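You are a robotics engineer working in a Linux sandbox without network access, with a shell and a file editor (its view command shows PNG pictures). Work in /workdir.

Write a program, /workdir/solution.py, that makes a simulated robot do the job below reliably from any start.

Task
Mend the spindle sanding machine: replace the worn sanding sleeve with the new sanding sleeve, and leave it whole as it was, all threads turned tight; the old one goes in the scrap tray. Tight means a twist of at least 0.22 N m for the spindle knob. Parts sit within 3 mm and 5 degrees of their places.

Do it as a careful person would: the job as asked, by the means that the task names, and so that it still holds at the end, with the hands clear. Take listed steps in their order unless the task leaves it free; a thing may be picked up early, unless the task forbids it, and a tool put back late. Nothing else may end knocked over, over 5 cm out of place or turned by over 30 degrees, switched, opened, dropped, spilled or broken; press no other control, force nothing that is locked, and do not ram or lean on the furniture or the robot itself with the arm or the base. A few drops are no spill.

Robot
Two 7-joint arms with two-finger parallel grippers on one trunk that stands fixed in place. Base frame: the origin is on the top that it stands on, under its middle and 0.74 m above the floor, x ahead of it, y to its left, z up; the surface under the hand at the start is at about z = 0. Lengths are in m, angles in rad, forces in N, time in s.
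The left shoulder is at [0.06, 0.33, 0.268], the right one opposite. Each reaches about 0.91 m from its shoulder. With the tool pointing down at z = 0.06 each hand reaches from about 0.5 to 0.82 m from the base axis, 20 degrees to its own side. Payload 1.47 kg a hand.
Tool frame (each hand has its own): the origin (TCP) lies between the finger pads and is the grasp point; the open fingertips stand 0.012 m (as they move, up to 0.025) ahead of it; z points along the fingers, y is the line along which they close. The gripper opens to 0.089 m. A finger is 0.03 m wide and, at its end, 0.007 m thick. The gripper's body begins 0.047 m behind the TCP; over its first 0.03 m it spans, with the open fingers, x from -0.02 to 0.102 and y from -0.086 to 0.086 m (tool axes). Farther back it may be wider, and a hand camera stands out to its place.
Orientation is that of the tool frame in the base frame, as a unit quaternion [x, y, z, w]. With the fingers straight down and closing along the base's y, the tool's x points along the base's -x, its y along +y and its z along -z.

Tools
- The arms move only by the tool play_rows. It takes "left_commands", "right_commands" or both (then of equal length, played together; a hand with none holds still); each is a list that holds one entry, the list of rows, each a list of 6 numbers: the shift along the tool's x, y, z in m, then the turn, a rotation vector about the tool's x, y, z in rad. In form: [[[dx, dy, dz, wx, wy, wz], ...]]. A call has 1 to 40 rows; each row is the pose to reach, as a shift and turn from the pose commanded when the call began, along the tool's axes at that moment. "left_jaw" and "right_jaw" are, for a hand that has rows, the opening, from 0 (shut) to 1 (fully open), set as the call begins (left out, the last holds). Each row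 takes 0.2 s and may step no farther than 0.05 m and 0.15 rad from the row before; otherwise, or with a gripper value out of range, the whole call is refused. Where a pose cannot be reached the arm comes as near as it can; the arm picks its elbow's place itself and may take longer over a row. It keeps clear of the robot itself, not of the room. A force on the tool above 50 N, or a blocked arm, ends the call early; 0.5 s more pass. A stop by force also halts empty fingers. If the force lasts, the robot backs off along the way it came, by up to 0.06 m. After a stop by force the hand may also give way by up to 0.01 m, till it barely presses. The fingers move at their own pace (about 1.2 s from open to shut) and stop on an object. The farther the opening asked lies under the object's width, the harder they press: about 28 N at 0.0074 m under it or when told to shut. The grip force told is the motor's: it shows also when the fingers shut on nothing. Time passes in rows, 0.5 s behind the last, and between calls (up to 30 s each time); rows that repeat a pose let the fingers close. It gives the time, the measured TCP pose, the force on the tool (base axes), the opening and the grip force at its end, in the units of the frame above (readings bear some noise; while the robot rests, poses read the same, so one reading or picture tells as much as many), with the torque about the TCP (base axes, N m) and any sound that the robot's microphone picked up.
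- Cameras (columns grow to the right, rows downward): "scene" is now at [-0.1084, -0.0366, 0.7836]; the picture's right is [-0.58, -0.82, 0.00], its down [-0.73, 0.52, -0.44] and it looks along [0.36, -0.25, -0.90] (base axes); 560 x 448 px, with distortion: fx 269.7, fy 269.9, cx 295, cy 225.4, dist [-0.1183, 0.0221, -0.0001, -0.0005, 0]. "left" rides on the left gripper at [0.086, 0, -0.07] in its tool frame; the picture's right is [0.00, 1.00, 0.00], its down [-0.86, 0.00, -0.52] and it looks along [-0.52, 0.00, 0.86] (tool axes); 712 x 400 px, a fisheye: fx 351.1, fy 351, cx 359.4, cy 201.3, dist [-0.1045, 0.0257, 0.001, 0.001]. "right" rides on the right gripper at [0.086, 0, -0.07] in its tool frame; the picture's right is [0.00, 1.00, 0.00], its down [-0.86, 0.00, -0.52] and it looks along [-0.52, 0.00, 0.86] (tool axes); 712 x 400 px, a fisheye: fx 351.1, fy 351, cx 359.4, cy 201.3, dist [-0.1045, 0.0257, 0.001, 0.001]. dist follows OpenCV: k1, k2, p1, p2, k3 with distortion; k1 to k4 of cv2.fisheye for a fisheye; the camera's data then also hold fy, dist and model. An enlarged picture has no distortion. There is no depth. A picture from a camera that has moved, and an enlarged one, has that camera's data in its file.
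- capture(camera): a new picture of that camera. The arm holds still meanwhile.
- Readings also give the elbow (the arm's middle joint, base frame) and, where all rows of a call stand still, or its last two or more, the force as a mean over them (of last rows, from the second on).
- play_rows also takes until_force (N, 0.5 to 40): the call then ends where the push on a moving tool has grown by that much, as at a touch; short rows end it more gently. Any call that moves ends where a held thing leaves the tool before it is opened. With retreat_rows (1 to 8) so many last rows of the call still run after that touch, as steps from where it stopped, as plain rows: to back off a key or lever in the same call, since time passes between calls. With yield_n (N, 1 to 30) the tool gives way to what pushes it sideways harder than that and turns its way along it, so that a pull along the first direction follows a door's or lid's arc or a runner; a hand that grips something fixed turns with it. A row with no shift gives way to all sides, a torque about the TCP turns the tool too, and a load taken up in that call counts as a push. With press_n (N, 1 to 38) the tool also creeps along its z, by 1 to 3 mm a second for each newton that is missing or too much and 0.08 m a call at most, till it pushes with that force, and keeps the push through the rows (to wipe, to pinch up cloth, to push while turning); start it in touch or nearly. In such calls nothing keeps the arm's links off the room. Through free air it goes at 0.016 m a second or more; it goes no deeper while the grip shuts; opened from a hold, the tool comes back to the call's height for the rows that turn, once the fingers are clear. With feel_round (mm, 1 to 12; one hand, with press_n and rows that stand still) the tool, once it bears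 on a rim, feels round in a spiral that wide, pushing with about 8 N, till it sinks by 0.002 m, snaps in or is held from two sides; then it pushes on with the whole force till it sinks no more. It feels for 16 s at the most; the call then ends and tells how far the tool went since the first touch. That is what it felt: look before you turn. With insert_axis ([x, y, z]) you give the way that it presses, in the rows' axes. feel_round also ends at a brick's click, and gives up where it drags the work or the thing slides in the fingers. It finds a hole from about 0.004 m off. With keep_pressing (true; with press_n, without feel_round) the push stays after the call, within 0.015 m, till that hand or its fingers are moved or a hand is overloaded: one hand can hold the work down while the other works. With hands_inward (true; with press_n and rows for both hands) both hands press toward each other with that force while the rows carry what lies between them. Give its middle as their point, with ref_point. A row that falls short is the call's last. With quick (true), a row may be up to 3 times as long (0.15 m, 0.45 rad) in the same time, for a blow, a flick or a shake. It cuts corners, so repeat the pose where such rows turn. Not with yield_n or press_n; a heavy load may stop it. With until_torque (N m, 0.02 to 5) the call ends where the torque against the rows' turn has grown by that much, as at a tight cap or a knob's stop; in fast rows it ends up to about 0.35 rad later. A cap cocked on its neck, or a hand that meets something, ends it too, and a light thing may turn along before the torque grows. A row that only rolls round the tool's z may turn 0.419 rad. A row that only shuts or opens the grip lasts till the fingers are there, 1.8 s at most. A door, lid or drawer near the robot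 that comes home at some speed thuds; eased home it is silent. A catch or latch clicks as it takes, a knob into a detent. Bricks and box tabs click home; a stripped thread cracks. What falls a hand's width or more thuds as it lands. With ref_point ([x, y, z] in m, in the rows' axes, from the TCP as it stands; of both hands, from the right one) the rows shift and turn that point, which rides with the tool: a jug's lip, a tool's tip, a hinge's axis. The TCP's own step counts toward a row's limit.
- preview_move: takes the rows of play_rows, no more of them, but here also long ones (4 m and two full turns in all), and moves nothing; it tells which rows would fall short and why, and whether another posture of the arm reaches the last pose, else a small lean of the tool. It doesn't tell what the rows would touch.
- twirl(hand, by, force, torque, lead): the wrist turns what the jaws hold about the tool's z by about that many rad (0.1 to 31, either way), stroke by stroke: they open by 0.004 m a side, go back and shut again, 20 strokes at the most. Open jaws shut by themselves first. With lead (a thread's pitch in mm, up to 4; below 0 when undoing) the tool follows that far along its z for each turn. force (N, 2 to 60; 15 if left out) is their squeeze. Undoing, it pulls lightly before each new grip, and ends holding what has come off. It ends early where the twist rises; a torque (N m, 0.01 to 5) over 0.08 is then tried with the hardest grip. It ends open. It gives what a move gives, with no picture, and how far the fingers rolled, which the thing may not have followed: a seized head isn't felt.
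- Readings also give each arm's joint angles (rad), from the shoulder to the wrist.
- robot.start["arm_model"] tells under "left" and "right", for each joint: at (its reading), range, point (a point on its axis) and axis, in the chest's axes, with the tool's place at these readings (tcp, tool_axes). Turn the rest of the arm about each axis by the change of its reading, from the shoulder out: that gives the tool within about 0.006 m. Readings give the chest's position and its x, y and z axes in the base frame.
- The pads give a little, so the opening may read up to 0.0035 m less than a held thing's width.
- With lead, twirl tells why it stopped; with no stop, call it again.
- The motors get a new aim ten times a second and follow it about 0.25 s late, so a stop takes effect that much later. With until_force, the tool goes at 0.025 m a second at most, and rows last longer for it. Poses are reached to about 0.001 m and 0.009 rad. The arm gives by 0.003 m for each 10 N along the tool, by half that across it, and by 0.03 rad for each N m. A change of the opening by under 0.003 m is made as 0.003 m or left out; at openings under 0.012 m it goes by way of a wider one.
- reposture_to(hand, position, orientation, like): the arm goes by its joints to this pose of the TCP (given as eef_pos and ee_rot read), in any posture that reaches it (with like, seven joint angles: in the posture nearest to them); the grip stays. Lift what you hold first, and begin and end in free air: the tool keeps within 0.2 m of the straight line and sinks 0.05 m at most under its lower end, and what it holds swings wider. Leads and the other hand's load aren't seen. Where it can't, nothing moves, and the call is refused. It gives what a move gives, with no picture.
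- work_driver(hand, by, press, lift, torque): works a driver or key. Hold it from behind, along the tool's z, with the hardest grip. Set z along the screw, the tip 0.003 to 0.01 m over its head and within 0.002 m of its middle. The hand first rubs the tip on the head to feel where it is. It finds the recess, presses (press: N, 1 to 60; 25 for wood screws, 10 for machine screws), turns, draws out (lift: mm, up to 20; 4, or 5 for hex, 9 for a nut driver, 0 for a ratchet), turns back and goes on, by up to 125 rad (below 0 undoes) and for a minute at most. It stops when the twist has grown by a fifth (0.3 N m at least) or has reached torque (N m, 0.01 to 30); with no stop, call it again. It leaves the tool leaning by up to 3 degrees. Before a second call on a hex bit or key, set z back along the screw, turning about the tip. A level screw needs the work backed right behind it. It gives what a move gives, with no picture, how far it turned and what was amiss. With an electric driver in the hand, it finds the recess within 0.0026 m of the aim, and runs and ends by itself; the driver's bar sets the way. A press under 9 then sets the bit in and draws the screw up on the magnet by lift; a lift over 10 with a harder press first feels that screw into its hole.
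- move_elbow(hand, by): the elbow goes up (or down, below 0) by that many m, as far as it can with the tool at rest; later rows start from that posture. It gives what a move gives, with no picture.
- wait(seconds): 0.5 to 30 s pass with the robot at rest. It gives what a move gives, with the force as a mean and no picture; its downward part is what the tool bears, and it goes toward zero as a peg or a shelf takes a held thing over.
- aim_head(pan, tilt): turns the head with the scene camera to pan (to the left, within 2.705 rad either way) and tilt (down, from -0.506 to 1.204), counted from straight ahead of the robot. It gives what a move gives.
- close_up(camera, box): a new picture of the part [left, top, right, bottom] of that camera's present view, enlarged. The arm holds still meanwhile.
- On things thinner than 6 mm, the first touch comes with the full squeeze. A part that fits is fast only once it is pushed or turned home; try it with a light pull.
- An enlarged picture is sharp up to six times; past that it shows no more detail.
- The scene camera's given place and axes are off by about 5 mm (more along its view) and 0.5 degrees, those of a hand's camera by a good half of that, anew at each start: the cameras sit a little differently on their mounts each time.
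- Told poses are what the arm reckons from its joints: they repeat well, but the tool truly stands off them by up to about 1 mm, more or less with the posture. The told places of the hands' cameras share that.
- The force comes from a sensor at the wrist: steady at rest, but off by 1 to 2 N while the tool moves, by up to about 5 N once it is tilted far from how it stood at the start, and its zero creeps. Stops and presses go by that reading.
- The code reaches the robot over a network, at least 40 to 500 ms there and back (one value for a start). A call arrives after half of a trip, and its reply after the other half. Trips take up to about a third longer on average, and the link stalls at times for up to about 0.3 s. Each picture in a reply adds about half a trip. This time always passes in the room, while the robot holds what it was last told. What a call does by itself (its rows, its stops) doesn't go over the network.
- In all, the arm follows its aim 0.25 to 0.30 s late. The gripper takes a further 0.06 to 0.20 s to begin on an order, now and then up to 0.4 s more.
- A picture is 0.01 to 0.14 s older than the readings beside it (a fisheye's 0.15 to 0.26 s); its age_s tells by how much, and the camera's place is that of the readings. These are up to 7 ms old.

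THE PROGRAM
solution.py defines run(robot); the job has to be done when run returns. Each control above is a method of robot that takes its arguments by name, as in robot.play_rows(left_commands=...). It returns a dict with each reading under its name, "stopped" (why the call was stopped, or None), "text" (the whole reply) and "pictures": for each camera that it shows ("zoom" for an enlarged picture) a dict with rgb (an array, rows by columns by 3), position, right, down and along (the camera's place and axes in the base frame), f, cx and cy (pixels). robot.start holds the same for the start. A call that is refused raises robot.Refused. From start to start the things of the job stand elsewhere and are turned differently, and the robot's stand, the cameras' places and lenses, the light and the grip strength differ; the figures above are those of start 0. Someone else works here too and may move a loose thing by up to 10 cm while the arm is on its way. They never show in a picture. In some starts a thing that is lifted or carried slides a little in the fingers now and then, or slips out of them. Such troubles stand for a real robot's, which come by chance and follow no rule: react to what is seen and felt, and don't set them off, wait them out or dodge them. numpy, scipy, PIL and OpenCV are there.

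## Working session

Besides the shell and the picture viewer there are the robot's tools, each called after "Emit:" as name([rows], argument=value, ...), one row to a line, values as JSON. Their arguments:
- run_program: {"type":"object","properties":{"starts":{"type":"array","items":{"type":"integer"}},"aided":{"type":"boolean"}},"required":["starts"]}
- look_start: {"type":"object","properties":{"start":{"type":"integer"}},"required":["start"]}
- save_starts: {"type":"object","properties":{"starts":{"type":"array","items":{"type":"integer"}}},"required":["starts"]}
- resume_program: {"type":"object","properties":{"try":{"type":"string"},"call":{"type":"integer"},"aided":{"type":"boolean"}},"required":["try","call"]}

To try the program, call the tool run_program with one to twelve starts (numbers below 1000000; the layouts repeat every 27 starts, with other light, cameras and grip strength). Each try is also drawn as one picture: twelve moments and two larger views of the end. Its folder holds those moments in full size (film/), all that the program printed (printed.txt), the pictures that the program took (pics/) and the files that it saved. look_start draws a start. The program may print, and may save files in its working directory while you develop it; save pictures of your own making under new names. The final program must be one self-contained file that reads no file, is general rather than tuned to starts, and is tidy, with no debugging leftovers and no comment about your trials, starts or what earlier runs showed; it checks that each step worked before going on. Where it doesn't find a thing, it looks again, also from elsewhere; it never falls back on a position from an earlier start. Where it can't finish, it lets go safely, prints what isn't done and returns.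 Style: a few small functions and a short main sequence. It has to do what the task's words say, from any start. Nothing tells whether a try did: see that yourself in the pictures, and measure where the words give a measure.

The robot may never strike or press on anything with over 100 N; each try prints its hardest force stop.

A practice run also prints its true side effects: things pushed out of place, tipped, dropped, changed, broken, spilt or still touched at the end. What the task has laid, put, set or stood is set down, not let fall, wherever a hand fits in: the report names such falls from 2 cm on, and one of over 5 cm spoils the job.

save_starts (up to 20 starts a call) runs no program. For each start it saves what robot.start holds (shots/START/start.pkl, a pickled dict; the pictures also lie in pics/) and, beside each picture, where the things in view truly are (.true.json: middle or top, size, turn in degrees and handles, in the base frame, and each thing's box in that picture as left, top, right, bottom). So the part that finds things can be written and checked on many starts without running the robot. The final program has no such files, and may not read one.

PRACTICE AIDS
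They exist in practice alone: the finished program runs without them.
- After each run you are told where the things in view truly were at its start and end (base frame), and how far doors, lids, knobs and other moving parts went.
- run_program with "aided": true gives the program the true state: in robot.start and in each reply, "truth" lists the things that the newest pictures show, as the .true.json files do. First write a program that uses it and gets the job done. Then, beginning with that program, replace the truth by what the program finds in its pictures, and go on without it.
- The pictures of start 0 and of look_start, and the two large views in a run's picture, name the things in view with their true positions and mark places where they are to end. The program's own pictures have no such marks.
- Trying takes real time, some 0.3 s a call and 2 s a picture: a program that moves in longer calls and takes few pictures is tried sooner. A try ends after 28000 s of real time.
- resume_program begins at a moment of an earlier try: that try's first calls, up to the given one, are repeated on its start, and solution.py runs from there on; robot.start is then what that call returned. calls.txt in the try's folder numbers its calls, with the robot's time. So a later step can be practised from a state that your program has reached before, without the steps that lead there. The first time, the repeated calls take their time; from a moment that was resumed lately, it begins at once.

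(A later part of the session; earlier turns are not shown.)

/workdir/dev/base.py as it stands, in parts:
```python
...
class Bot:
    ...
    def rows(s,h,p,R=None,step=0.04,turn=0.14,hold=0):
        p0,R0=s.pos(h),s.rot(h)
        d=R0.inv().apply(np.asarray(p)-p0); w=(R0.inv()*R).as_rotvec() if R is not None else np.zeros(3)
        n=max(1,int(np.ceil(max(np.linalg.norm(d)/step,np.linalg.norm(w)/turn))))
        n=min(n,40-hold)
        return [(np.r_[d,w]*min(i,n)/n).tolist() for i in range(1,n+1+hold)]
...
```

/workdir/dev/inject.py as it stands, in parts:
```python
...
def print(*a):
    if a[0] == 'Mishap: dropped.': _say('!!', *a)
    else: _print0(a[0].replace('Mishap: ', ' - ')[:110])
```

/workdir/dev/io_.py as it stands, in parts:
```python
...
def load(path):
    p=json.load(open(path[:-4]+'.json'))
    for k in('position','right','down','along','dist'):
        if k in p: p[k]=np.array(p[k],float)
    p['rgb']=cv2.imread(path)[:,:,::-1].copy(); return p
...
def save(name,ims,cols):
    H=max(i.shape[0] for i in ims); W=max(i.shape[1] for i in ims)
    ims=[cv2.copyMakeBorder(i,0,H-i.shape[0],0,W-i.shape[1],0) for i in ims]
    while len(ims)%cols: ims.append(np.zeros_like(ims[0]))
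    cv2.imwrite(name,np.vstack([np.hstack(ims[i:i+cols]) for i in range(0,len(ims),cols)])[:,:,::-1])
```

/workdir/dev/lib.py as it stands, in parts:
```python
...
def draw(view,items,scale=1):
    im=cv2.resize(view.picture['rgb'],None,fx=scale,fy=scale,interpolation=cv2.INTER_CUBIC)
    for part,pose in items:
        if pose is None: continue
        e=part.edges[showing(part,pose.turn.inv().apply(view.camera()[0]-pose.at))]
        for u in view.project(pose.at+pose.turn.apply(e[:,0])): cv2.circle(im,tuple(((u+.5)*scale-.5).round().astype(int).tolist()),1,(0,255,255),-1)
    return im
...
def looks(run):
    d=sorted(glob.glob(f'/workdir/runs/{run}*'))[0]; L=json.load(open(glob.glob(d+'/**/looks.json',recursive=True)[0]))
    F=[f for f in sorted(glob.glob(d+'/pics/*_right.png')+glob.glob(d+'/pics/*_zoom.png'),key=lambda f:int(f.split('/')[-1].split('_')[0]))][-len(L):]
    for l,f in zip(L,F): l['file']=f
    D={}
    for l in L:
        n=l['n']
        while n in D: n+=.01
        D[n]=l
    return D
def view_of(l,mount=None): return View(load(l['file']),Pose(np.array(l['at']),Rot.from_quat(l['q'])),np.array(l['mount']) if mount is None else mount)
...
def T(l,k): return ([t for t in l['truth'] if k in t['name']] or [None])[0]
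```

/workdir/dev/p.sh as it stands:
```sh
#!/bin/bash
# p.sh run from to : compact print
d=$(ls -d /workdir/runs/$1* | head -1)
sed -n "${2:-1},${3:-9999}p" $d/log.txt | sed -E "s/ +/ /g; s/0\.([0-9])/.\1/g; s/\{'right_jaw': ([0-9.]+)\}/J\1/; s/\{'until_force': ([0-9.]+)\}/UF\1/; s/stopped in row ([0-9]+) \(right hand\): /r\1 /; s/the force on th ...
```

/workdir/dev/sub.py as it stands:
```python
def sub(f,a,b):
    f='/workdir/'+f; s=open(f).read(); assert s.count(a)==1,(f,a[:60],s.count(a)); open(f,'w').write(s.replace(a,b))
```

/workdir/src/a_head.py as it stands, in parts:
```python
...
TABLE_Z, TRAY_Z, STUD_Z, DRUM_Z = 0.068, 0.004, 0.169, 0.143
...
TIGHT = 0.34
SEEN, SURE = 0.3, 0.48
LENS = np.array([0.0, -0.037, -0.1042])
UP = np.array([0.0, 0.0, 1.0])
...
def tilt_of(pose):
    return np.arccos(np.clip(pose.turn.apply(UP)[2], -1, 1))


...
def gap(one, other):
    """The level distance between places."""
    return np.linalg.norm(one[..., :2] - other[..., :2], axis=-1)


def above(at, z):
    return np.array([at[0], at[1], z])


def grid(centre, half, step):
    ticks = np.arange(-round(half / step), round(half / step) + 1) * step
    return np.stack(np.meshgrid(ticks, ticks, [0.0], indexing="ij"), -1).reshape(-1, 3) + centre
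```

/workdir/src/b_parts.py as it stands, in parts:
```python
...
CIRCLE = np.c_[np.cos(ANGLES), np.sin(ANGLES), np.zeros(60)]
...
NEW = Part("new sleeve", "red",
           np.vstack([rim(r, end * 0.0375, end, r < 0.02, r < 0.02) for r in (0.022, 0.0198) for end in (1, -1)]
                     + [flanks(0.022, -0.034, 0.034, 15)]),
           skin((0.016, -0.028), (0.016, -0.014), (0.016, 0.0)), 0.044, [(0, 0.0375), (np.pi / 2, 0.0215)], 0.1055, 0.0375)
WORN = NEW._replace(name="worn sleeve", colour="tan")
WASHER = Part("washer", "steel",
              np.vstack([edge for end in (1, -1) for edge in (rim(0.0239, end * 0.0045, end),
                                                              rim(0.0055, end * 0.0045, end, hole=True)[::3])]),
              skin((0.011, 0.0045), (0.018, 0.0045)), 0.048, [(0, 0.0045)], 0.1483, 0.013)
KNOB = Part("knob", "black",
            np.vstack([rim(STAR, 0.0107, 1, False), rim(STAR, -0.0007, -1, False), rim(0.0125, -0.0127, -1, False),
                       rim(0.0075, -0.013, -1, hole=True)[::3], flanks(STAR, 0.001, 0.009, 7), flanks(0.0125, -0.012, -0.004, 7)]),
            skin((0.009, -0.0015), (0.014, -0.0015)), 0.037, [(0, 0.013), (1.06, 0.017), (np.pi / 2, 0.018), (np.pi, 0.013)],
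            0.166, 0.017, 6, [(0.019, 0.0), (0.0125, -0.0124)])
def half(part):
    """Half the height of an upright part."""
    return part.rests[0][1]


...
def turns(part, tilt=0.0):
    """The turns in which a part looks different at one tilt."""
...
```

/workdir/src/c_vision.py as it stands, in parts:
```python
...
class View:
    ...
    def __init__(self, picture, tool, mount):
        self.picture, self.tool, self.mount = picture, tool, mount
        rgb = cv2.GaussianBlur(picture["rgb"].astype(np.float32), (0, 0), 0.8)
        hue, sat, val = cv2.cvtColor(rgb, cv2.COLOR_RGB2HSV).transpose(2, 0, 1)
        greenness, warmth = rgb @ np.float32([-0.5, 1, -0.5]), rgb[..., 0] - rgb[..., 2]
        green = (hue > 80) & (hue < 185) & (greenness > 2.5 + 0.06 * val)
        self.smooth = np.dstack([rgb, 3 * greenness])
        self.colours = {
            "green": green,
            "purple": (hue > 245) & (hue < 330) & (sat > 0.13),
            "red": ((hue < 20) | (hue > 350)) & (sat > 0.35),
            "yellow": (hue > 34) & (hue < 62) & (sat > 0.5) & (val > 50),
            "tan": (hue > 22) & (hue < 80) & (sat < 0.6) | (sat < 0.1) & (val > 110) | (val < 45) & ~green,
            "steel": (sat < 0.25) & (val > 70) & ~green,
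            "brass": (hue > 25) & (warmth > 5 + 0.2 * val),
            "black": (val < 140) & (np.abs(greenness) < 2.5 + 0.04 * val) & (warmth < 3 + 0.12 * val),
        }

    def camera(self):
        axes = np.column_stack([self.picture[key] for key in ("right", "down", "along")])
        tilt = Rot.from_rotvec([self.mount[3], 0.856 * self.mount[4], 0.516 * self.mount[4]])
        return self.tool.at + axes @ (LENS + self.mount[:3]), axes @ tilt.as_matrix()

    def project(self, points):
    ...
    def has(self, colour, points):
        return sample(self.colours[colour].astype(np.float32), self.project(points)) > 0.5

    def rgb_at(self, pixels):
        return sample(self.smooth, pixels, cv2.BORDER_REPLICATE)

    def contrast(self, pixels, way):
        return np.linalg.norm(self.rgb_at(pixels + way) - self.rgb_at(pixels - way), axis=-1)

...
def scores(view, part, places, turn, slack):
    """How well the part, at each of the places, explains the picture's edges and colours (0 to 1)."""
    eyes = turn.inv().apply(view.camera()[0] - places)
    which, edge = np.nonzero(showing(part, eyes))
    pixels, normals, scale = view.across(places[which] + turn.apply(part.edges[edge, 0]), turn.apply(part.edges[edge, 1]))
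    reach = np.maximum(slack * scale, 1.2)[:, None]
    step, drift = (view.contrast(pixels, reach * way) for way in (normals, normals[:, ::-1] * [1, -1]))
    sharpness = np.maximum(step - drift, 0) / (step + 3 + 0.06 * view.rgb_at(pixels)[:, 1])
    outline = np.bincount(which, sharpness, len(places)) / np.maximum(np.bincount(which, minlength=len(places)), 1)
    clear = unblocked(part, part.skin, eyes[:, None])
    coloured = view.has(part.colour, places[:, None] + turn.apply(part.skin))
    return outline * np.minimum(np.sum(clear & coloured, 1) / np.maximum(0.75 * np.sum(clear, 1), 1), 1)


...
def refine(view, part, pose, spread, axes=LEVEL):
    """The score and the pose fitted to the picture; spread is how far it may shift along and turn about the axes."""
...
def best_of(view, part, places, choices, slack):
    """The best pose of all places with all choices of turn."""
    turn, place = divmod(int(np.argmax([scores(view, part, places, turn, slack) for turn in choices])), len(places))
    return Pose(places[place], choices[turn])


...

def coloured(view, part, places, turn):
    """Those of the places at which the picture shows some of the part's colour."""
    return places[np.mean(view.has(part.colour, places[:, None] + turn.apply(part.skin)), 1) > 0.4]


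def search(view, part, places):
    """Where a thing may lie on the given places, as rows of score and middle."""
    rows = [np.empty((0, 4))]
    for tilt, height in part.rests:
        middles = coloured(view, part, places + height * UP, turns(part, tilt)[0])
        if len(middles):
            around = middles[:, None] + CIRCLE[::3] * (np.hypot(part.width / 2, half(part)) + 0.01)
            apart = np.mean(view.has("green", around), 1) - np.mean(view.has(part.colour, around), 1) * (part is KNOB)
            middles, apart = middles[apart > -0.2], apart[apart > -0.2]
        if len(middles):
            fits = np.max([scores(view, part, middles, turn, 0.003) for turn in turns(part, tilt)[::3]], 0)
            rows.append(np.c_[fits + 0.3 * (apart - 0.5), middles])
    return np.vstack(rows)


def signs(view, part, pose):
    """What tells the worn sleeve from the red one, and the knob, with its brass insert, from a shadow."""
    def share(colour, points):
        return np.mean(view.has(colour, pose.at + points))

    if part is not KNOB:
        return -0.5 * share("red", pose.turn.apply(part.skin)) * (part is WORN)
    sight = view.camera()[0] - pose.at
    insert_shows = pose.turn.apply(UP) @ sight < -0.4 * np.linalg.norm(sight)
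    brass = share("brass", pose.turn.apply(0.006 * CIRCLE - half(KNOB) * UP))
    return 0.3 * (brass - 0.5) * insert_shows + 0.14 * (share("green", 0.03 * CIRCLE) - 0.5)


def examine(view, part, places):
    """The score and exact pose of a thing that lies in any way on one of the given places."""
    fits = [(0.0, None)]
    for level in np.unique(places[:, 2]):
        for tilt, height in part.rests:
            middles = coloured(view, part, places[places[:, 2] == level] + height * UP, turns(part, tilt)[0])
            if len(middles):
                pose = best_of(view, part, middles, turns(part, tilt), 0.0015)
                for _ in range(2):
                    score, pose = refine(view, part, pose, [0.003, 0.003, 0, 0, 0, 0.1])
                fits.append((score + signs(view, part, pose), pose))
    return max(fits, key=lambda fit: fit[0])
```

View /workdir/dev/v.png

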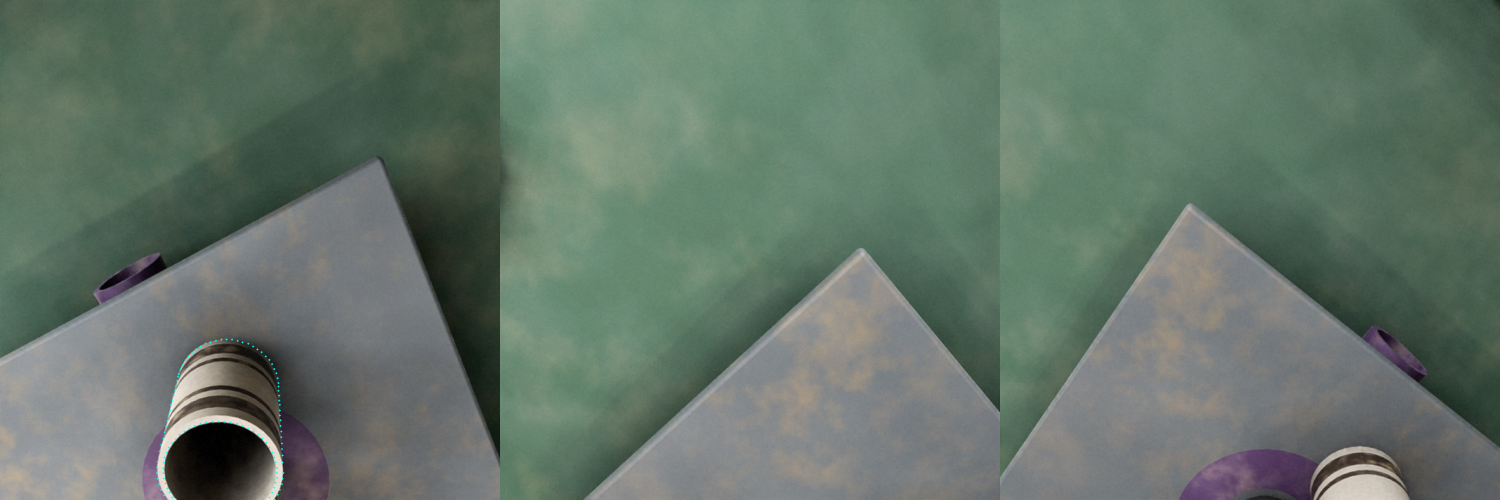

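```bash
cd /workdir; cat > dev/mkset.py <<'E'
exec(open('dev/lib.py').read())
import re,pickle,os
S=[]
for d in sorted(glob.glob('runs/04[3-9]*')+glob.glob('runs/05*')):
    if not os.path.exists(d+'/log.txt') or not os.path.exists(d+'/looks.json'): continue
    try: L=looks(d[5:]+'/'*0) if sorted(glob.glob(d+'*'))[0]==d else None
    except Exception as e: print(d,e); continue
    if L is None: continue
    lines=open(d+'/log.txt').read().split('\n')
    for a,b in zip(lines,lines[1:]):
        m=re.match(r'\s*#(\d+) close_up',a); k=re.match(r' \* examine (.*?) (-?\d\.\d\d) \[(.*?)\] tilt=(\d+)',b)
        if m and k and int(m[1]) in L:
            l=L[int(m[1])]; at=np.array(k[3].split(),float); t=T(l,k[1].split()[0]) if l['truth'] else None
            S.append(dict(run=d[5:],n=int(m[1]),l=l,part=k[1],score=float(k[2]),at=at,tilt=int(k[4]),true=bool(t and gap(at,np.array(t['centre']))<0.012),t=t))
pickle.dump(S,open('dev/set.pkl','wb'))
import collections; print(collections.Counter((s['part'],s['true'],s['score']>.3) for s in S))
E
python3 dev/mkset.py
cat > dev/t37.py <<'E'
exec(open('dev/lib.py').read())
import pickle
S=[s for s in pickle.load(open('dev/set.pkl','rb')) if s['part']=='worn sleeve' and s['score']>.3]
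R=[]
for s in S:
    v=view_of(s['l']); P=WORN; tilt=np.radians(s['tilt']); 
    pose=best_of(v,P,s['at'][None],turns(P,tilt),0.001); sc,pose=refine(v,P,pose,[0.003,0.003,0,0,0,0.1])
    g=v.rgb_at(v.project(pose.at+pose.turn.apply(np.linspace(-.03,.03,31)[:,None]*UP)))[:,1]
    g2=v.rgb_at(v.project(pose.at+pose.turn.apply(np.linspace(-.036,.036,31)[:,None]*UP)))[:,1]
    R.append((s['true'],s['tilt'],round(sc,2),round(g.std()/g.mean(),2),round(g2.std()/g2.mean(),2),s['run'],s['n']))
for tr in (True,False):
  for ti in (0,90):
    r=[x for x in R if x[0]==tr and x[1]==ti]; print(tr,ti,len(r)); print('  ',sorted((float(x[3]),float(x[2])) for x in r))
E
python3 dev/t37.py
```

```text
Counter({('knob', True, True): 143, ('knob', False, False): 129, ('washer', True, True): 116, ('new sleeve', True, True): 109, ('worn sleeve', True, True): 56, ('knob', False, True): 39, ('washer', False, False): 16, ('worn sleeve', False, True): 16, ('washer', False, True): 4, ('worn sleeve', False, False): 3, ('new sleeve', False, False): 2, ('washer', True, False): 1})
True 0 42
   [(0.14000000059604645, 0.8), (0.17000000178813934, 0.78), (0.17000000178813934, 0.82), (0.18000000715255737, 0.77), (0.20000000298023224, 0.82), (0.20999999344348907, 0.79), (0.20999999344348907, 0.81), (0.2199999988079071, 0.07), (0.2199999988079071, 0.79), (0.23000000417232513, 0.78), (0.23999999463558197, 0.78), (0.25, 0.79), (0.25999999046325684, 0.16), (0.25999999046325684, 0.78), (0.25999999046325684, 0.79), (0.2800000011920929, 0.78), (0.2800000011920929, 0.79), (0.28999999165534973, 0.77), (0.28999999165534973, 0.79), (0.28999999165534973, 0.79), (0.30000001192092896, 0.81), (0.3100000023841858, 0.77), (0.3199999928474426, 0.8), (0.33000001311302185, 0.79), (0.3400000035762787, 0.77), (0.3499999940395355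, 0.77), (0.3499999940395355, 0.8), (0.36000001430511475, 0.8), (0.38999998569488525, 0.75), (0.4000000059604645, 0.23), (0.41999998688697815, 0.41), (0.41999998688697815, 0.76), (0.4300000071525574, 0.78), (0.46000000834465027, 0.06), (0.46000000834465027, 0.8), (0.4699999988079071, 0.78), (0.5, 0.15), (0.5099999904632568, 0.45), (0.5099999904632568, 0.78), (0.6899999976158142, 0.16), (0.7699999809265137, 0.07), (1.3799999952316284, 0.59)]
True 90 14
   [(0.05999999865889549, 0.0), (0.12999999523162842, 0.05), (0.2800000011920929, 0.61), (0.2800000011920929, 0.67), (0.28999999165534973, 0.63), (0.28999999165534973, 0.66), (0.28999999165534973, 0.67), (0.3199999928474426, 0.7), (0.3799999952316284, 0.77), (0.38999998569488525, 0.73), (0.4099999964237213, 0.81), (0.8799999952316284, 0.26), (0.8899999856948853, 0.19), (1.350000023841858, 0.09)]
False 0 2
   [(0.019999999552965164, 0.0), (0.49000000953674316, 0.65)]
False 90 14
   [(0.019999999552965164, 0.45), (0.029999999329447746, 0.49), (0.029999999329447746, 0.53), (0.03999999910593033, 0.34), (0.05000000074505806, 0.48), (0.05000000074505806, 0.52), (0.05999999865889549, 0.49), (0.05999999865889549, 0.53), (0.07000000029802322, 0.38), (0.07999999821186066, 0.38), (0.09000000357627869, 0.01), (0.2800000011920929, 0.58), (0.699999988079071, 0.62), (0.8299999833106995, 0.61)]
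```

```bash
cd /workdir; python3 - <<'E'
import sys; sys.path.insert(0,'dev')
from sub import sub
sub('src/c_vision.py','''"black": (val < 140) & (np.abs(greenness)''','''"black": (val < max(140, 0.85 * np.median(val))) & (np.abs(greenness)''')
sub('src/c_vision.py','''    def contrast(self''','''    def shade(self, points):
        return self.rgb_at(self.project(points))[..., 1]

    def contrast(self''')
sub('src/c_vision.py','''def search(view, part, places):''','''def apart(view, part, middles):
    """How clearly a thing at each of the middles stands out from the bench, or the knob from the paler table."""
    around = middles[:, None] + CIRCLE[::3] * (np.hypot(part.width / 2, half(part)) + 0.008)
    clear = view.has("green", around)
    if part is not KNOB:
        return np.mean(clear, 1)
    own = np.median(view.shade(middles[:, None] + part.skin), 1, keepdims=True)
    clear |= (around[..., 2] > TABLE_Z) & (view.shade(around) > 1.4 * own)
    return np.mean(clear, 1) - np.mean(view.has("black", around) & ~clear, 1)


def search(view, part, places):''')
sub('src/c_vision.py','''            around = middles[:, None] + CIRCLE[::3] * (np.hypot(part.width / 2, half(part)) + 0.01)
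            apart = np.mean(view.has("green", around), 1) - np.mean(view.has(part.colour, around), 1) * (part is KNOB)
            middles, apart = middles[apart > -0.2], apart[apart > -0.2]
        if len(middles):
            fits = np.max([scores(view, part, middles, turn, 0.003) for turn in turns(part, tilt)[::3]], 0)
            rows.append(np.c_[fits + 0.3 * (apart - 0.5), middles])''','''            fits = np.max([scores(view, part, middles, turn, 0.003) for turn in turns(part, tilt)[::3]], 0)
            rows.append(np.c_[fits + 0.3 * (apart(view, part, middles) - 0.5), middles])''')
s=open('src/c_vision.py').read()
a=s.index('def coloured'); b=s.index('def apart'); c=s.index('def search')
s=s[:a]+s[b:c]+'''def plausible(view, part, middles, tilt):
    """Those of the middles at which the picture shows a patch of the part's colour."""
    skins = middles[:, None] + turns(part, tilt)[0].apply(part.skin)
    middles = middles[np.mean(view.has(part.colour, skins), 1) > 0.4]
    return middles[apart(view, part, middles) > -0.2] if len(middles) else middles


'''+s[c:]
open('src/c_vision.py','w').write(s)
sub('src/c_vision.py','''middles = coloured(view, part, places + height * UP, turns(part, tilt)[0])''','''middles = plausible(view, part, places + height * UP, tilt)''')
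sub('src/c_vision.py','''middles = coloured(view, part, places[places[:, 2] == level] + height * UP, turns(part, tilt)[0])''','''middles = plausible(view, part, places[places[:, 2] == level] + height * UP, tilt)''')
s=open('src/c_vision.py').read()
a=s.index('def signs'); b=s.index('def examine')
s=s[:a]+'''def signs(view, part, pose):
    """What tells the striped worn sleeve from other things, and the knob, with its brass insert, from a shadow."""
    def share(colour, points):
        return np.mean(view.has(colour, pose.at + pose.turn.apply(points)))

    if part is WORN:
        shades = view.shade(pose.at + pose.turn.apply(np.outer(np.linspace(-0.03, 0.03, 31), UP)))
        return -0.5 * share("red", part.skin) - 0.3 * (np.std(shades) < 0.11 * np.mean(shades))
    if part is KNOB:
        sight = view.camera()[0] - pose.at
        insert_shows = pose.turn.apply(UP) @ sight < -0.4 * np.linalg.norm(sight)
        brass = share("brass", 0.006 * CIRCLE - half(KNOB) * UP)
        return 0.3 * (brass - 0.5) * insert_shows + 0.14 * (apart(view, part, pose.at[None])[0] - 0.5)
    return 0.0


'''+s[b:]
open('src/c_vision.py','w').write(s)
E
cat > dev/t38.py <<'E'
exec(open('dev/lib.py').read())
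import pickle
S=[s for s in pickle.load(open('dev/set.pkl','rb')) if s['part']=='knob' and s['score']>.2 and s['run'][:3] in('046','048','051','052','043') ][int(sys.argv[1])::2]
for s in S:
    v=view_of(s['l']); P=KNOB; t=s['t']
    if s['true']: c=np.array(t['centre']); lv=[min([0,TRAY_Z,.02,TABLE_Z],key=lambda z:abs(c[2]-z-np.interp(np.radians(t['tilt']),*zip(*P.rests))))]
    else: c=s['at']; lv=[round(c[2]-np.interp(np.radians(s['tilt']),*zip(*P.rests)),3)]
    sc,p=examine(v,P,np.vstack([grid(above(c,z),.006,.002) for z in lv]))
    print(s['true'],t and t['tilt'],lv[0],'old',s['score'],s['tilt'],'new %.2f'%sc,p and round(np.degrees(tilt_of(p))),p and s['true'] and round(1e3*gap(p.at,c),1),s['run'],s['n'],flush=True)
E
time (python3 dev/t38.py 0 > /tmp/a0 & python3 dev/t38.py 1 > /tmp/a1; wait); cat /tmp/a0 /tmp/a1 > /tmp/a; echo TRUE low or wrong; awk '$1=="True" && ($8<0.62 || ($2-$9>10) || ($9-$2>10))' /tmp/a; echo FALSE high; awk '$1=="False" && $8>0.36' /tmp/a; wc -l /tmp/a
```

```text
TRUE low or wrong
True 63 0 old 0.37 61 new 0.30 61 4.1 052_start0 164
True 180 0 old 0.96 180 new 0.03 180 10.5 052_start15 107
True 0 0 old 0.8 0 new 0.13 90 8.9 052_start15 128
True 0 0 old 0.78 0 new 0.08 90 7.0 052_start15 149
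True 0 0 old 0.81 0 new 0.08 61 5.8 052_start15 321
True 63 0 old 0.61 61 new 0.00 None None 052_start18 117
True 63 0 old 0.61 61 new 0.73 0 5.3 052_start18 130
True 0 0 old 0.73 0 new 0.00 None None 052_start18 172
True 0 0 old 0.79 0 new 0.00 None None 052_start18 387
True 90 0 old 0.52 90 new 0.14 90 9.6 052_start2 119
True 90 0 old 0.81 90 new 0.33 90 10.8 052_start2 139
True 90 0 old 0.86 90 new 0.67 0 9.5 052_start2 182
True 0 0 old 0.84 0 new 0.00 None None 052_start2 203
True 0 0 old 0.78 0 new 0.00 None None 052_start2 469
True 180 0 old 0.9 180 new 0.00 None None 052_start21 158
True 0 0 old 0.81 0 new 0.00 None None 052_start21 179
True 0 0 old 0.8 0 new 0.00 None None 052_start21 201
True 61 0.068 old 0.36 61 new 0.00 None None 052_start5 168
True 61 0.068 old 0.46 61 new 0.00 None None 052_start5 188
True 61 0.068 old 0.6 61 new 0.09 90 8.9 052_start5 230
True 61 0 old 0.81 61 new 0.00 None None 052_start5 251
True 0 0 old 0.8 0 new 0.00 None None 052_start5 272
True 0 0 old 0.84 0 new 0.00 None None 052_start5 293
True 61 0.068 old 0.32 0 new 0.47 0 4.8 052_start6 278
True 61 0.068 old 0.31 90 new 0.45 61 4.2 052_start6 361
True 0 0 old 0.85 0 new 0.00 None None 052_start7 288
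True 180 0 old 0.95 180 new 0.00 None None 052_start9 117
True 0 0 old 0.82 0 new 0.00 None None 052_start9 141
True 0 0 old 0.84 0 new 0.00 None None 052_start9 180
True 0 0 old 0.85 0 new 0.00 None None 052_start10 108
True 180 0 old 0.98 180 new 0.68 0 3.4 052_start15 112
True 0 0 old 0.82 0 new 0.15 61 8.2 052_start15 133
True 0 0 old 0.78 0 new 0.00 None None 052_start15 316
True 63 0 old 0.65 61 new 0.00 None None 052_start18 122
True 63 0 old 0.57 61 new 0.46 0 6.0 052_start18 135
True 0 0 old 0.76 0 new 0.00 None None 052_start18 156
True 0 0 old 0.74 0 new 0.00 None None 052_start18 382
True 90 0 old 0.63 90 new 0.00 None None 052_start2 124
True 90 0 old 0.68 90 new 0.36 90 8.5 052_start2 134
True 90 0 old 0.69 90 new 0.21 90 7.0 052_start2 155
True 90 0 old 0.73 90 new 0.54 61 8.8 052_start2 177
True 0 0 old 0.79 0 new 0.00 None None 052_start2 219
True 0 0 old 0.79 0 new 0.07 90 7.2 052_start2 474
True 180 0 old 0.59 180 new 0.20 61 7.4 052_start21 163
True 0 0 old 0.6 0 new 0.00 None None 052_start21 184
True 61 0.068 old 0.38 61 new 0.00 None None 052_start5 112
True 61 0.068 old 0.43 61 new 0.01 90 8.2 052_start5 235
True 61 0 old 0.84 61 new 0.00 None None 052_start5 256
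True 0 0 old 0.83 0 new 0.00 None None 052_start5 277
True 61 0.068 old 0.31 0 new 0.44 61 3.3 052_start6 110
True 61 0.068 old 0.32 61 new 0.43 0 3.3 052_start6 191
True 61 0.068 old 0.41 61 new 0.53 61 0.5 052_start6 248
True 0 0 old 0.79 0 new 0.17 90 8.2 052_start7 115
True 0 0 old 0.79 0 new 0.00 None None 052_start7 293
True 180 0 old 0.91 180 new 0.00 None None 052_start9 112
True 0 0 old 0.8 0 new 0.00 None None 052_start9 136
True 0 0 old 0.83 0 new 0.00 None None 052_start9 153
True 0 0 old 0.81 0 new 0.00 None None 052_start9 196
FALSE high
False 61 0.012 old 0.37 90 new 0.37 90 False 052_start7 643
242 /tmp/a
real	0m48.678s
user	1m33.947s
sys	0m0.420s
```

```bash
cd /workdir; python3 - <<'E'
import sys; sys.path.insert(0,'dev')
from sub import sub
sub('dev/lib.py','''key=lambda f:int(f.split('/')[-1].split('_')[0]))][-len(L):]
    for l,f in zip(L,F): l['file']=f
''','''key=lambda f:int(f.split('/')[-1].split('_')[0]))]
    for l in L[::-1]:
        eye=np.array(l['at'])+Rot.from_quat(l['q']).apply([.086,0,-.07])
        while F:
            f=F.pop()
            if ('zoom' in f)==bool(l['zoom']) and np.linalg.norm(json.load(open(f[:-4]+'.json'))['position']-eye)<0.015: l['file']=f; break
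    L=[l for l in L if 'file' in l]
''')
sub('dev/lib.py','''d=sorted(glob.glob(f'/workdir/runs/{run}*'))[0]; L=''','''d=sorted(glob.glob(f'/workdir/runs/{run}*'))[0]; L=''')
E
python3 dev/mkset.py
cat > dev/r38.sh <<'E'
cd /workdir; (python3 dev/t38.py 0 > /tmp/a0 & python3 dev/t38.py 1 > /tmp/a1; wait); cat /tmp/a0 /tmp/a1 > /tmp/a; echo TRUE low or wrong; awk '$1=="True" && ($8<0.62 || ($2-$9>10) || ($9-$2>10))' /tmp/a; echo FALSE high; awk '$1=="False" && $8>0.36' /tmp/a; wc -l /tmp/a
E
bash dev/r38.sh
```

```text
Counter({('knob', True, True): 143, ('knob', False, False): 129, ('washer', True, True): 116, ('new sleeve', True, True): 109, ('worn sleeve', True, True): 56, ('knob', False, True): 39, ('washer', False, False): 16, ('worn sleeve', False, True): 16, ('washer', False, True): 4, ('worn sleeve', False, False): 3, ('new sleeve', False, False): 2, ('washer', True, False): 1})
TRUE low or wrong
True 63 0 old 0.37 61 new 0.30 61 4.1 052_start0 164
True 63 0 old 0.61 61 new 0.60 61 1.1 052_start18 117
True 63 0 old 0.61 61 new 0.61 61 0.2 052_start18 130
True 90 0 old 0.52 90 new 0.54 90 3.2 052_start2 119
True 61 0.068 old 0.36 61 new 0.43 61 5.5 052_start5 168
True 61 0.068 old 0.46 61 new 0.52 61 2.4 052_start5 188
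True 61 0.068 old 0.6 61 new 0.56 61 0.3 052_start5 230
True 61 0.068 old 0.32 0 new 0.47 0 4.8 052_start6 278
True 61 0.068 old 0.31 90 new 0.45 61 4.2 052_start6 361
True 63 0 old 0.57 61 new 0.56 61 0.9 052_start18 135
True 180 0 old 0.59 180 new 0.59 180 0.3 052_start21 163
True 0 0 old 0.6 0 new 0.60 0 0.6 052_start21 184
True 61 0.068 old 0.38 61 new 0.45 61 6.0 052_start5 112
True 61 0.068 old 0.43 61 new 0.41 61 4.7 052_start5 235
True 61 0.068 old 0.31 0 new 0.44 61 3.3 052_start6 110
True 61 0.068 old 0.32 61 new 0.43 0 3.3 052_start6 191
True 61 0.068 old 0.41 61 new 0.53 61 0.5 052_start6 248
FALSE high
False 61 0.012 old 0.37 90 new 0.37 90 False 052_start7 643
False 90 0.004 old 0.63 61 new 0.59 61 False 052_start2 114
242 /tmp/a
```

```bash
cd /workdir; cat > dev/crop.py <<'E'
exec(open('dev/lib.py').read())
KEY={'knob':KNOB,'washer':WASHER,'new':NEW,'worn':WORN}
ims=[]
for a in sys.argv[2:]:
    run,n=a.split(':'); k=sys.argv[1]; L=looks('052_start'+run if len(run)<3 else run); l=L[min(L,key=lambda m:abs(m-int(n)))]; v=view_of(l)
    t=T(l,k); c=np.array(t['centre']); P=KEY[k]; floor=min([0,TRAY_Z,.02,TABLE_Z],key=lambda z:abs(c[2]-z-np.interp(np.radians(t['tilt']),*zip(*P.rests))))
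    s,p=examine(v,P,grid(above(c,floor),.01,.002)); print(a,t['centre'],t['tilt'],round(s,2),p and p.at)
    im=draw(v,[(P,p)]); u=v.project(c).astype(int); r=int(v.picture['f']*.04/np.linalg.norm(c-v.camera()[0]))
    im=cv2.copyMakeBorder(im,r,r,r,r,0)[u[1]:u[1]+2*r,u[0]:u[0]+2*r]; ims.append(cv2.resize(im,(360,360),interpolation=cv2.INTER_CUBIC))
save('dev/v.png',ims,4)
E
python3 dev/crop.py knob 5:168 5:188 5:112 5:235 6:278 6:361 6:191 0:164
```

```text
5:168 [0.268, -0.101, 0.085] 61 0.43 [ 0.2714 -0.0967  0.085 ]
5:188 [0.268, -0.101, 0.085] 61 0.52 [ 0.2689 -0.1032  0.085 ]
5:112 [0.268, -0.101, 0.085] 61 0.45 [ 0.2726 -0.0972  0.085 ]
5:235 [0.268, -0.101, 0.085] 61 0.41 [ 0.2714 -0.0978  0.085 ]
6:278 [0.298, -0.228, 0.085] 61 0.47 [ 0.3017 -0.2311  0.081 ]
6:361 [0.298, -0.228, 0.085] 61 0.45 [ 0.2988 -0.2321  0.085 ]
6:191 [0.298, -0.228, 0.085] 61 0.43 [ 0.3009 -0.2296  0.081 ]
0:164 [0.301, -0.071, 0.017] 63 0.3 [ 0.2979 -0.0738  0.017 ]
```

View /workdir/dev/v.png

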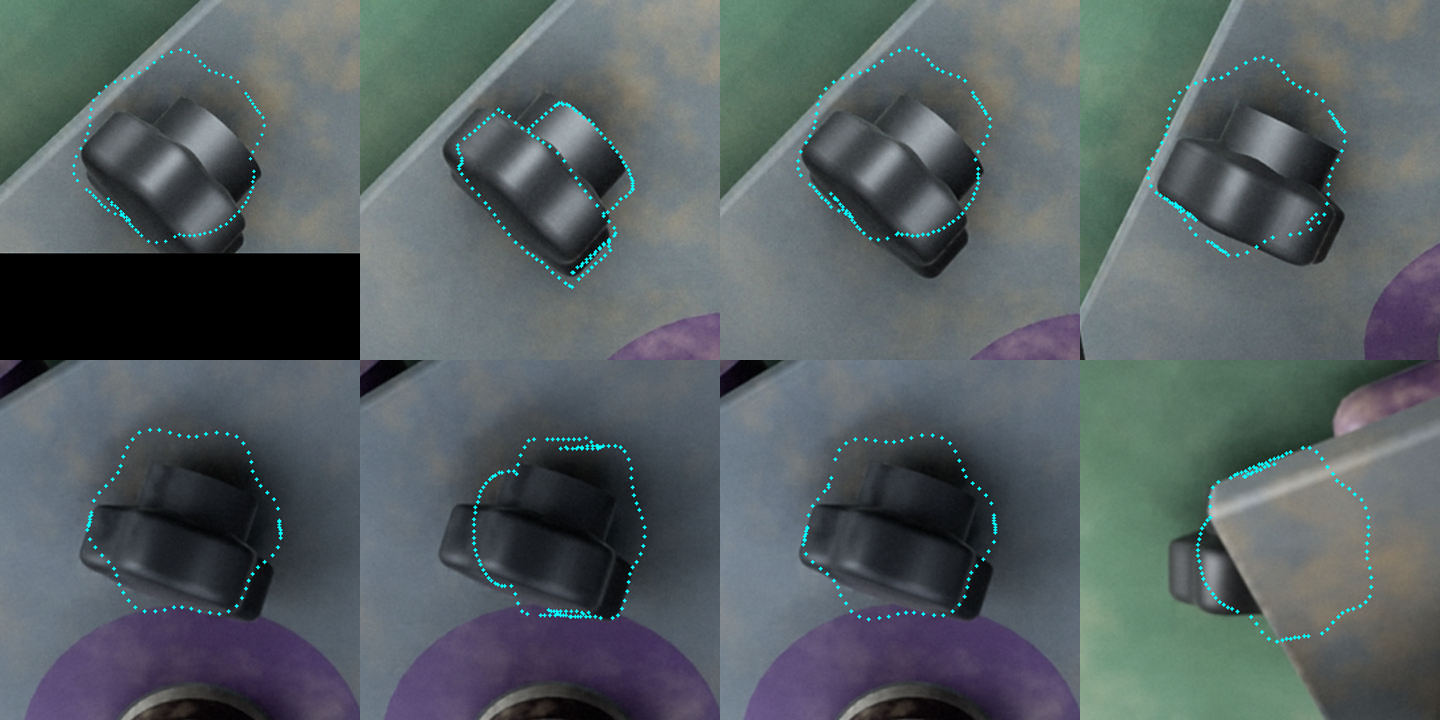

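```bash
cd /workdir; python3 - <<'E'
import sys; sys.path.insert(0,'dev')
from sub import sub
sub('src/c_vision.py','''    step, drift = (view.contrast(pixels, reach * way) for way in (normals, normals[:, ::-1] * [1, -1]))
    sharpness = np.maximum(step - drift, 0) /''','''    step, slope, drift = (view.contrast(pixels, reach * way) for way in (normals, 2 * normals, normals[:, ::-1] * [1, -1]))
    sharpness = np.maximum(step - np.maximum(drift, 0.8 * (slope - step)), 0) /''')
E
python3 dev/crop.py knob 5:168 5:188 5:112 5:235 6:278 6:361 6:191 6:110; sed -i 's/\$8<0.62/$8<0.55/' dev/r38.sh; bash dev/r38.sh; awk '$1=="True"{a+=$5;b+=$8;n++}END{print a/n,b/n}' /tmp/a
```

```text
5:168 [0.268, -0.101, 0.085] 61 0.36 [ 0.2678 -0.1003  0.085 ]
5:188 [0.268, -0.101, 0.085] 61 0.36 [ 0.2692 -0.1006  0.085 ]
5:112 [0.268, -0.101, 0.085] 61 0.33 [ 0.2684 -0.1033  0.085 ]
5:235 [0.268, -0.101, 0.085] 61 0.32 [ 0.2681 -0.1012  0.085 ]
6:278 [0.298, -0.228, 0.085] 61 0.42 [ 0.2978 -0.2285  0.085 ]
6:361 [0.298, -0.228, 0.085] 61 0.46 [ 0.2979 -0.2285  0.085 ]
6:191 [0.298, -0.228, 0.085] 61 0.46 [ 0.2977 -0.2285  0.085 ]
6:110 [0.298, -0.228, 0.085] 61 0.4 [ 0.2979 -0.2286  0.085 ]
TRUE low or wrong
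True 63 0 old 0.63 61 new 0.47 61 0.4 052_start0 140
True 63 0 old 0.37 61 new 0.14 61 4.2 052_start0 164
True 63 0 old 0.61 61 new 0.50 61 1.1 052_start18 117
True 90 0 old 0.52 90 new 0.34 90 3.2 052_start2 119
True 61 0.068 old 0.36 61 new 0.36 61 0.7 052_start5 168
True 61 0.068 old 0.46 61 new 0.36 61 1.2 052_start5 188
True 61 0.068 old 0.6 61 new 0.38 61 0.3 052_start5 230
True 61 0.068 old 0.32 0 new 0.42 61 0.5 052_start6 278
True 61 0.068 old 0.31 90 new 0.46 61 0.5 052_start6 361
True 63 0 old 0.71 61 new 0.54 61 0.5 052_start0 123
True 63 0 old 0.7 61 new 0.51 61 0.4 052_start0 135
True 63 0 old 0.7 61 new 0.52 61 0.2 052_start0 147
True 63 0 old 0.7 61 new 0.52 61 0.3 052_start0 159
True 63 0 old 0.68 61 new 0.53 61 0.2 052_start0 169
True 0 0 old 0.37 0 new 0.54 0 1.3 052_start14 129
True 90 0 old 0.63 90 new 0.29 90 5.9 052_start2 124
True 90 0 old 0.68 90 new 0.48 90 1.5 052_start2 134
True 90 0 old 0.69 90 new 0.54 90 1.0 052_start2 155
True 180 0 old 0.59 180 new 0.53 180 0.3 052_start21 163
True 61 0.068 old 0.38 61 new 0.33 61 2.3 052_start5 112
True 61 0.068 old 0.43 61 new 0.32 61 0.2 052_start5 235
True 61 0.068 old 0.31 0 new 0.40 61 0.6 052_start6 110
True 61 0.068 old 0.32 61 new 0.46 61 0.5 052_start6 191
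True 61 0.068 old 0.41 61 new 0.35 61 0.5 052_start6 248
FALSE high
False 90 0.004 old 0.63 61 new 0.39 0 False 052_start2 114
242 /tmp/a
0.75391 0.675263
```

```bash
cd /workdir; python3 - <<'E'
import sys; sys.path.insert(0,'dev')
from sub import sub
sub('src/c_vision.py','''    sharpness = np.maximum(step - np.maximum(drift, 0.8 * (slope - step)), 0) /''','''    shadow = 0.8 * (slope - step) * (reach[:, 0] > SOFT_EDGE)
    sharpness = np.maximum(step - np.maximum(drift, shadow), 0) /''')
sub('src/a_head.py','SEEN, SURE = 0.3, 0.48','SEEN, SURE, SOFT_EDGE = 0.3, 0.48, 4.3')
E
python3 dev/crop.py knob 5:168 5:188 5:112 5:235 6:278 6:361 6:191 6:110;  bash dev/r38.sh; awk '$1=="True"{a+=$5;b+=$8;n++}END{print a/n,b/n}' /tmp/a
```

```text
5:168 [0.268, -0.101, 0.085] 61 0.46 [ 0.2678 -0.1003  0.085 ]
5:188 [0.268, -0.101, 0.085] 61 0.52 [ 0.2692 -0.1006  0.085 ]
5:112 [0.268, -0.101, 0.085] 61 0.53 [ 0.2684 -0.1033  0.085 ]
5:235 [0.268, -0.101, 0.085] 61 0.46 [ 0.2681 -0.1012  0.085 ]
6:278 [0.298, -0.228, 0.085] 61 0.54 [ 0.2978 -0.2285  0.085 ]
6:361 [0.298, -0.228, 0.085] 61 0.57 [ 0.2979 -0.2285  0.085 ]
6:191 [0.298, -0.228, 0.085] 61 0.58 [ 0.2977 -0.2285  0.085 ]
6:110 [0.298, -0.228, 0.085] 61 0.54 [ 0.2979 -0.2286  0.085 ]
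TRUE low or wrong
True 63 0 old 0.37 61 new 0.25 61 4.2 052_start0 164
True 90 0 old 0.52 90 new 0.54 90 3.2 052_start2 119
True 61 0.068 old 0.36 61 new 0.46 61 0.7 052_start5 168
True 61 0.068 old 0.46 61 new 0.52 61 1.2 052_start5 188
True 61 0.068 old 0.32 0 new 0.54 61 0.5 052_start6 278
True 90 0 old 0.63 90 new 0.43 90 5.9 052_start2 124
True 61 0.068 old 0.38 61 new 0.53 61 2.3 052_start5 112
True 61 0.068 old 0.43 61 new 0.46 61 0.2 052_start5 235
True 61 0.068 old 0.31 0 new 0.54 61 0.6 052_start6 110
True 61 0.068 old 0.41 61 new 0.53 61 0.5 052_start6 248
FALSE high
False 90 0.004 old 0.63 61 new 0.57 0 False 052_start2 114
242 /tmp/a
0.75391 0.766391
```

```bash
cd /workdir; python3 dev/crop.py knob 2:114 2:119 2:124 2:134
```

```text
2:114 [0.192, -0.043, 0.018] 90 0.43 [ 0.1896 -0.0487  0.018 ]
2:119 [0.192, -0.043, 0.018] 90 0.54 [ 0.1907 -0.0459  0.018 ]
2:124 [0.192, -0.043, 0.018] 90 0.43 [ 0.1897 -0.0484  0.018 ]
2:134 [0.192, -0.043, 0.018] 90 0.67 [ 0.1913 -0.0443  0.018 ]
```

View /workdir/dev/v.png

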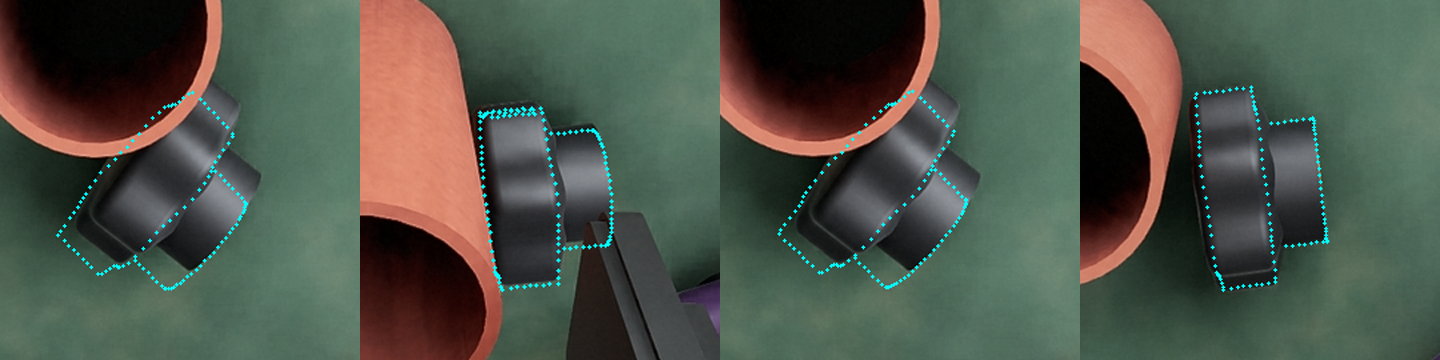

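```bash
cd /workdir; n=$(grep -n "stopped on its way" runs/052_start6/log.txt | head -1 | cut -d: -f1); W=330 dev/p.sh 052_start6 $((n-32)) $((n+14)) | grep  "play\|!!" | sed -E 's/ z=\[[^]]*\]//; s/ T=.*w=[.0-9]*//' | tail -22;  ls runs/052_start6/film; grep -c "STOP" runs/052_start*/log.txt | tr '\n' ' '
```

```text
 #352 play14 t=884.7 p=[ .174 -.3895 .2995] yaw=-1.287 F=[-.1, -.1, -.6] 
 #355 play13 t=888.3 p=[ .4047 -.2349 .2987] yaw=.273 F=[-.1, -.5, -.6] 
!! - the knob is nowhere to be seen.
 #358 play1 J.84 t=889.5 p=[ .4049 -.235 .299 ] yaw=.271 F=[-.3, -.4, -.3] 
 #359 play8 t=891.7 p=[ .3231 -.2561 .2998] yaw=-.528 F=[.0, -.4, -.4] 
 #363 play21 t=924.3 p=[-.0256 -.3847 .3004] yaw=-2.572 F=[-.8, -.4, -.4] 
 #366 play19 t=928.0 p=[-.0348 -.3867 .3002] yaw=-1.799 F=[-.4, -.4, -.3] ["right hand out of reach, approached as far as the arm can: row 7 (row 7: the arm would meet the robot's body; short by .002 m and .122 rad)"]
 #369 play23 t=932.5 p=[ .2289 -.4237 .2995] yaw=.299 F=[-.6, -.6, -.6] STOP r18 the arm was blocked; the commanded pose is now the measured one ['the right upper arm leant on something, up to 19 N', 'stops so far: 1']
!! - the hand was stopped on its way.
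 #370 play1 J.84 t=933.4 p=[ .2291 -.4236 .2996] yaw=.299 F=[-.7, -.6, -.6] ['the right upper arm leant on something, up to 8 N', 'stops so far: 1']
 #371 play8 t=934.3 p=[ .2343 -.4198 .3004] yaw=.263 F=[-.6, -.6, -.7] STOP r2 the arm was blocked (upper arm on something outside); the commanded pose is now the measured one ['the right upper arm leant on something, up to 42 N', 'hardest press of base, trunk or arm so far: 33 N', 'stops so far: 2']
!! - the hand was stopped on its way.
 #372 play1 J.84 t=935.1 p=[ .2343 -.4198 .3003] yaw=.263 F=[-.7, -.6, -.6] ['the right upper arm leant on something, up to 6 N', 'hardest press of base, trunk or arm so far: 33 N', 'stops so far: 2']
!! Not done: taking the knob off, taking the washer off, putting the worn sleeve in the tray, fitting the new sle
00_0s.png
01_30s.png
02_69s.png
03_94s.png
04_133s.png
05_168s.png
06_271s.png
07_360s.png
08_535s.png
09_675s.png
10_888s.png
11_935s.png
runs/052_start0/log.txt:3 runs/052_start10/log.txt:2 runs/052_start13/log.txt:0 runs/052_start14/log.txt:0 runs/052_start15/log.txt:8 runs/052_start18/log.txt:9 runs/052_start2/log.txt:18 runs/052_start21/log.txt:8 runs/052_start5/log.txt:4 runs/052_start6/log.txt:2 runs/052_start7/log.txt:5 runs/052_start9/log.txt:8 
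```

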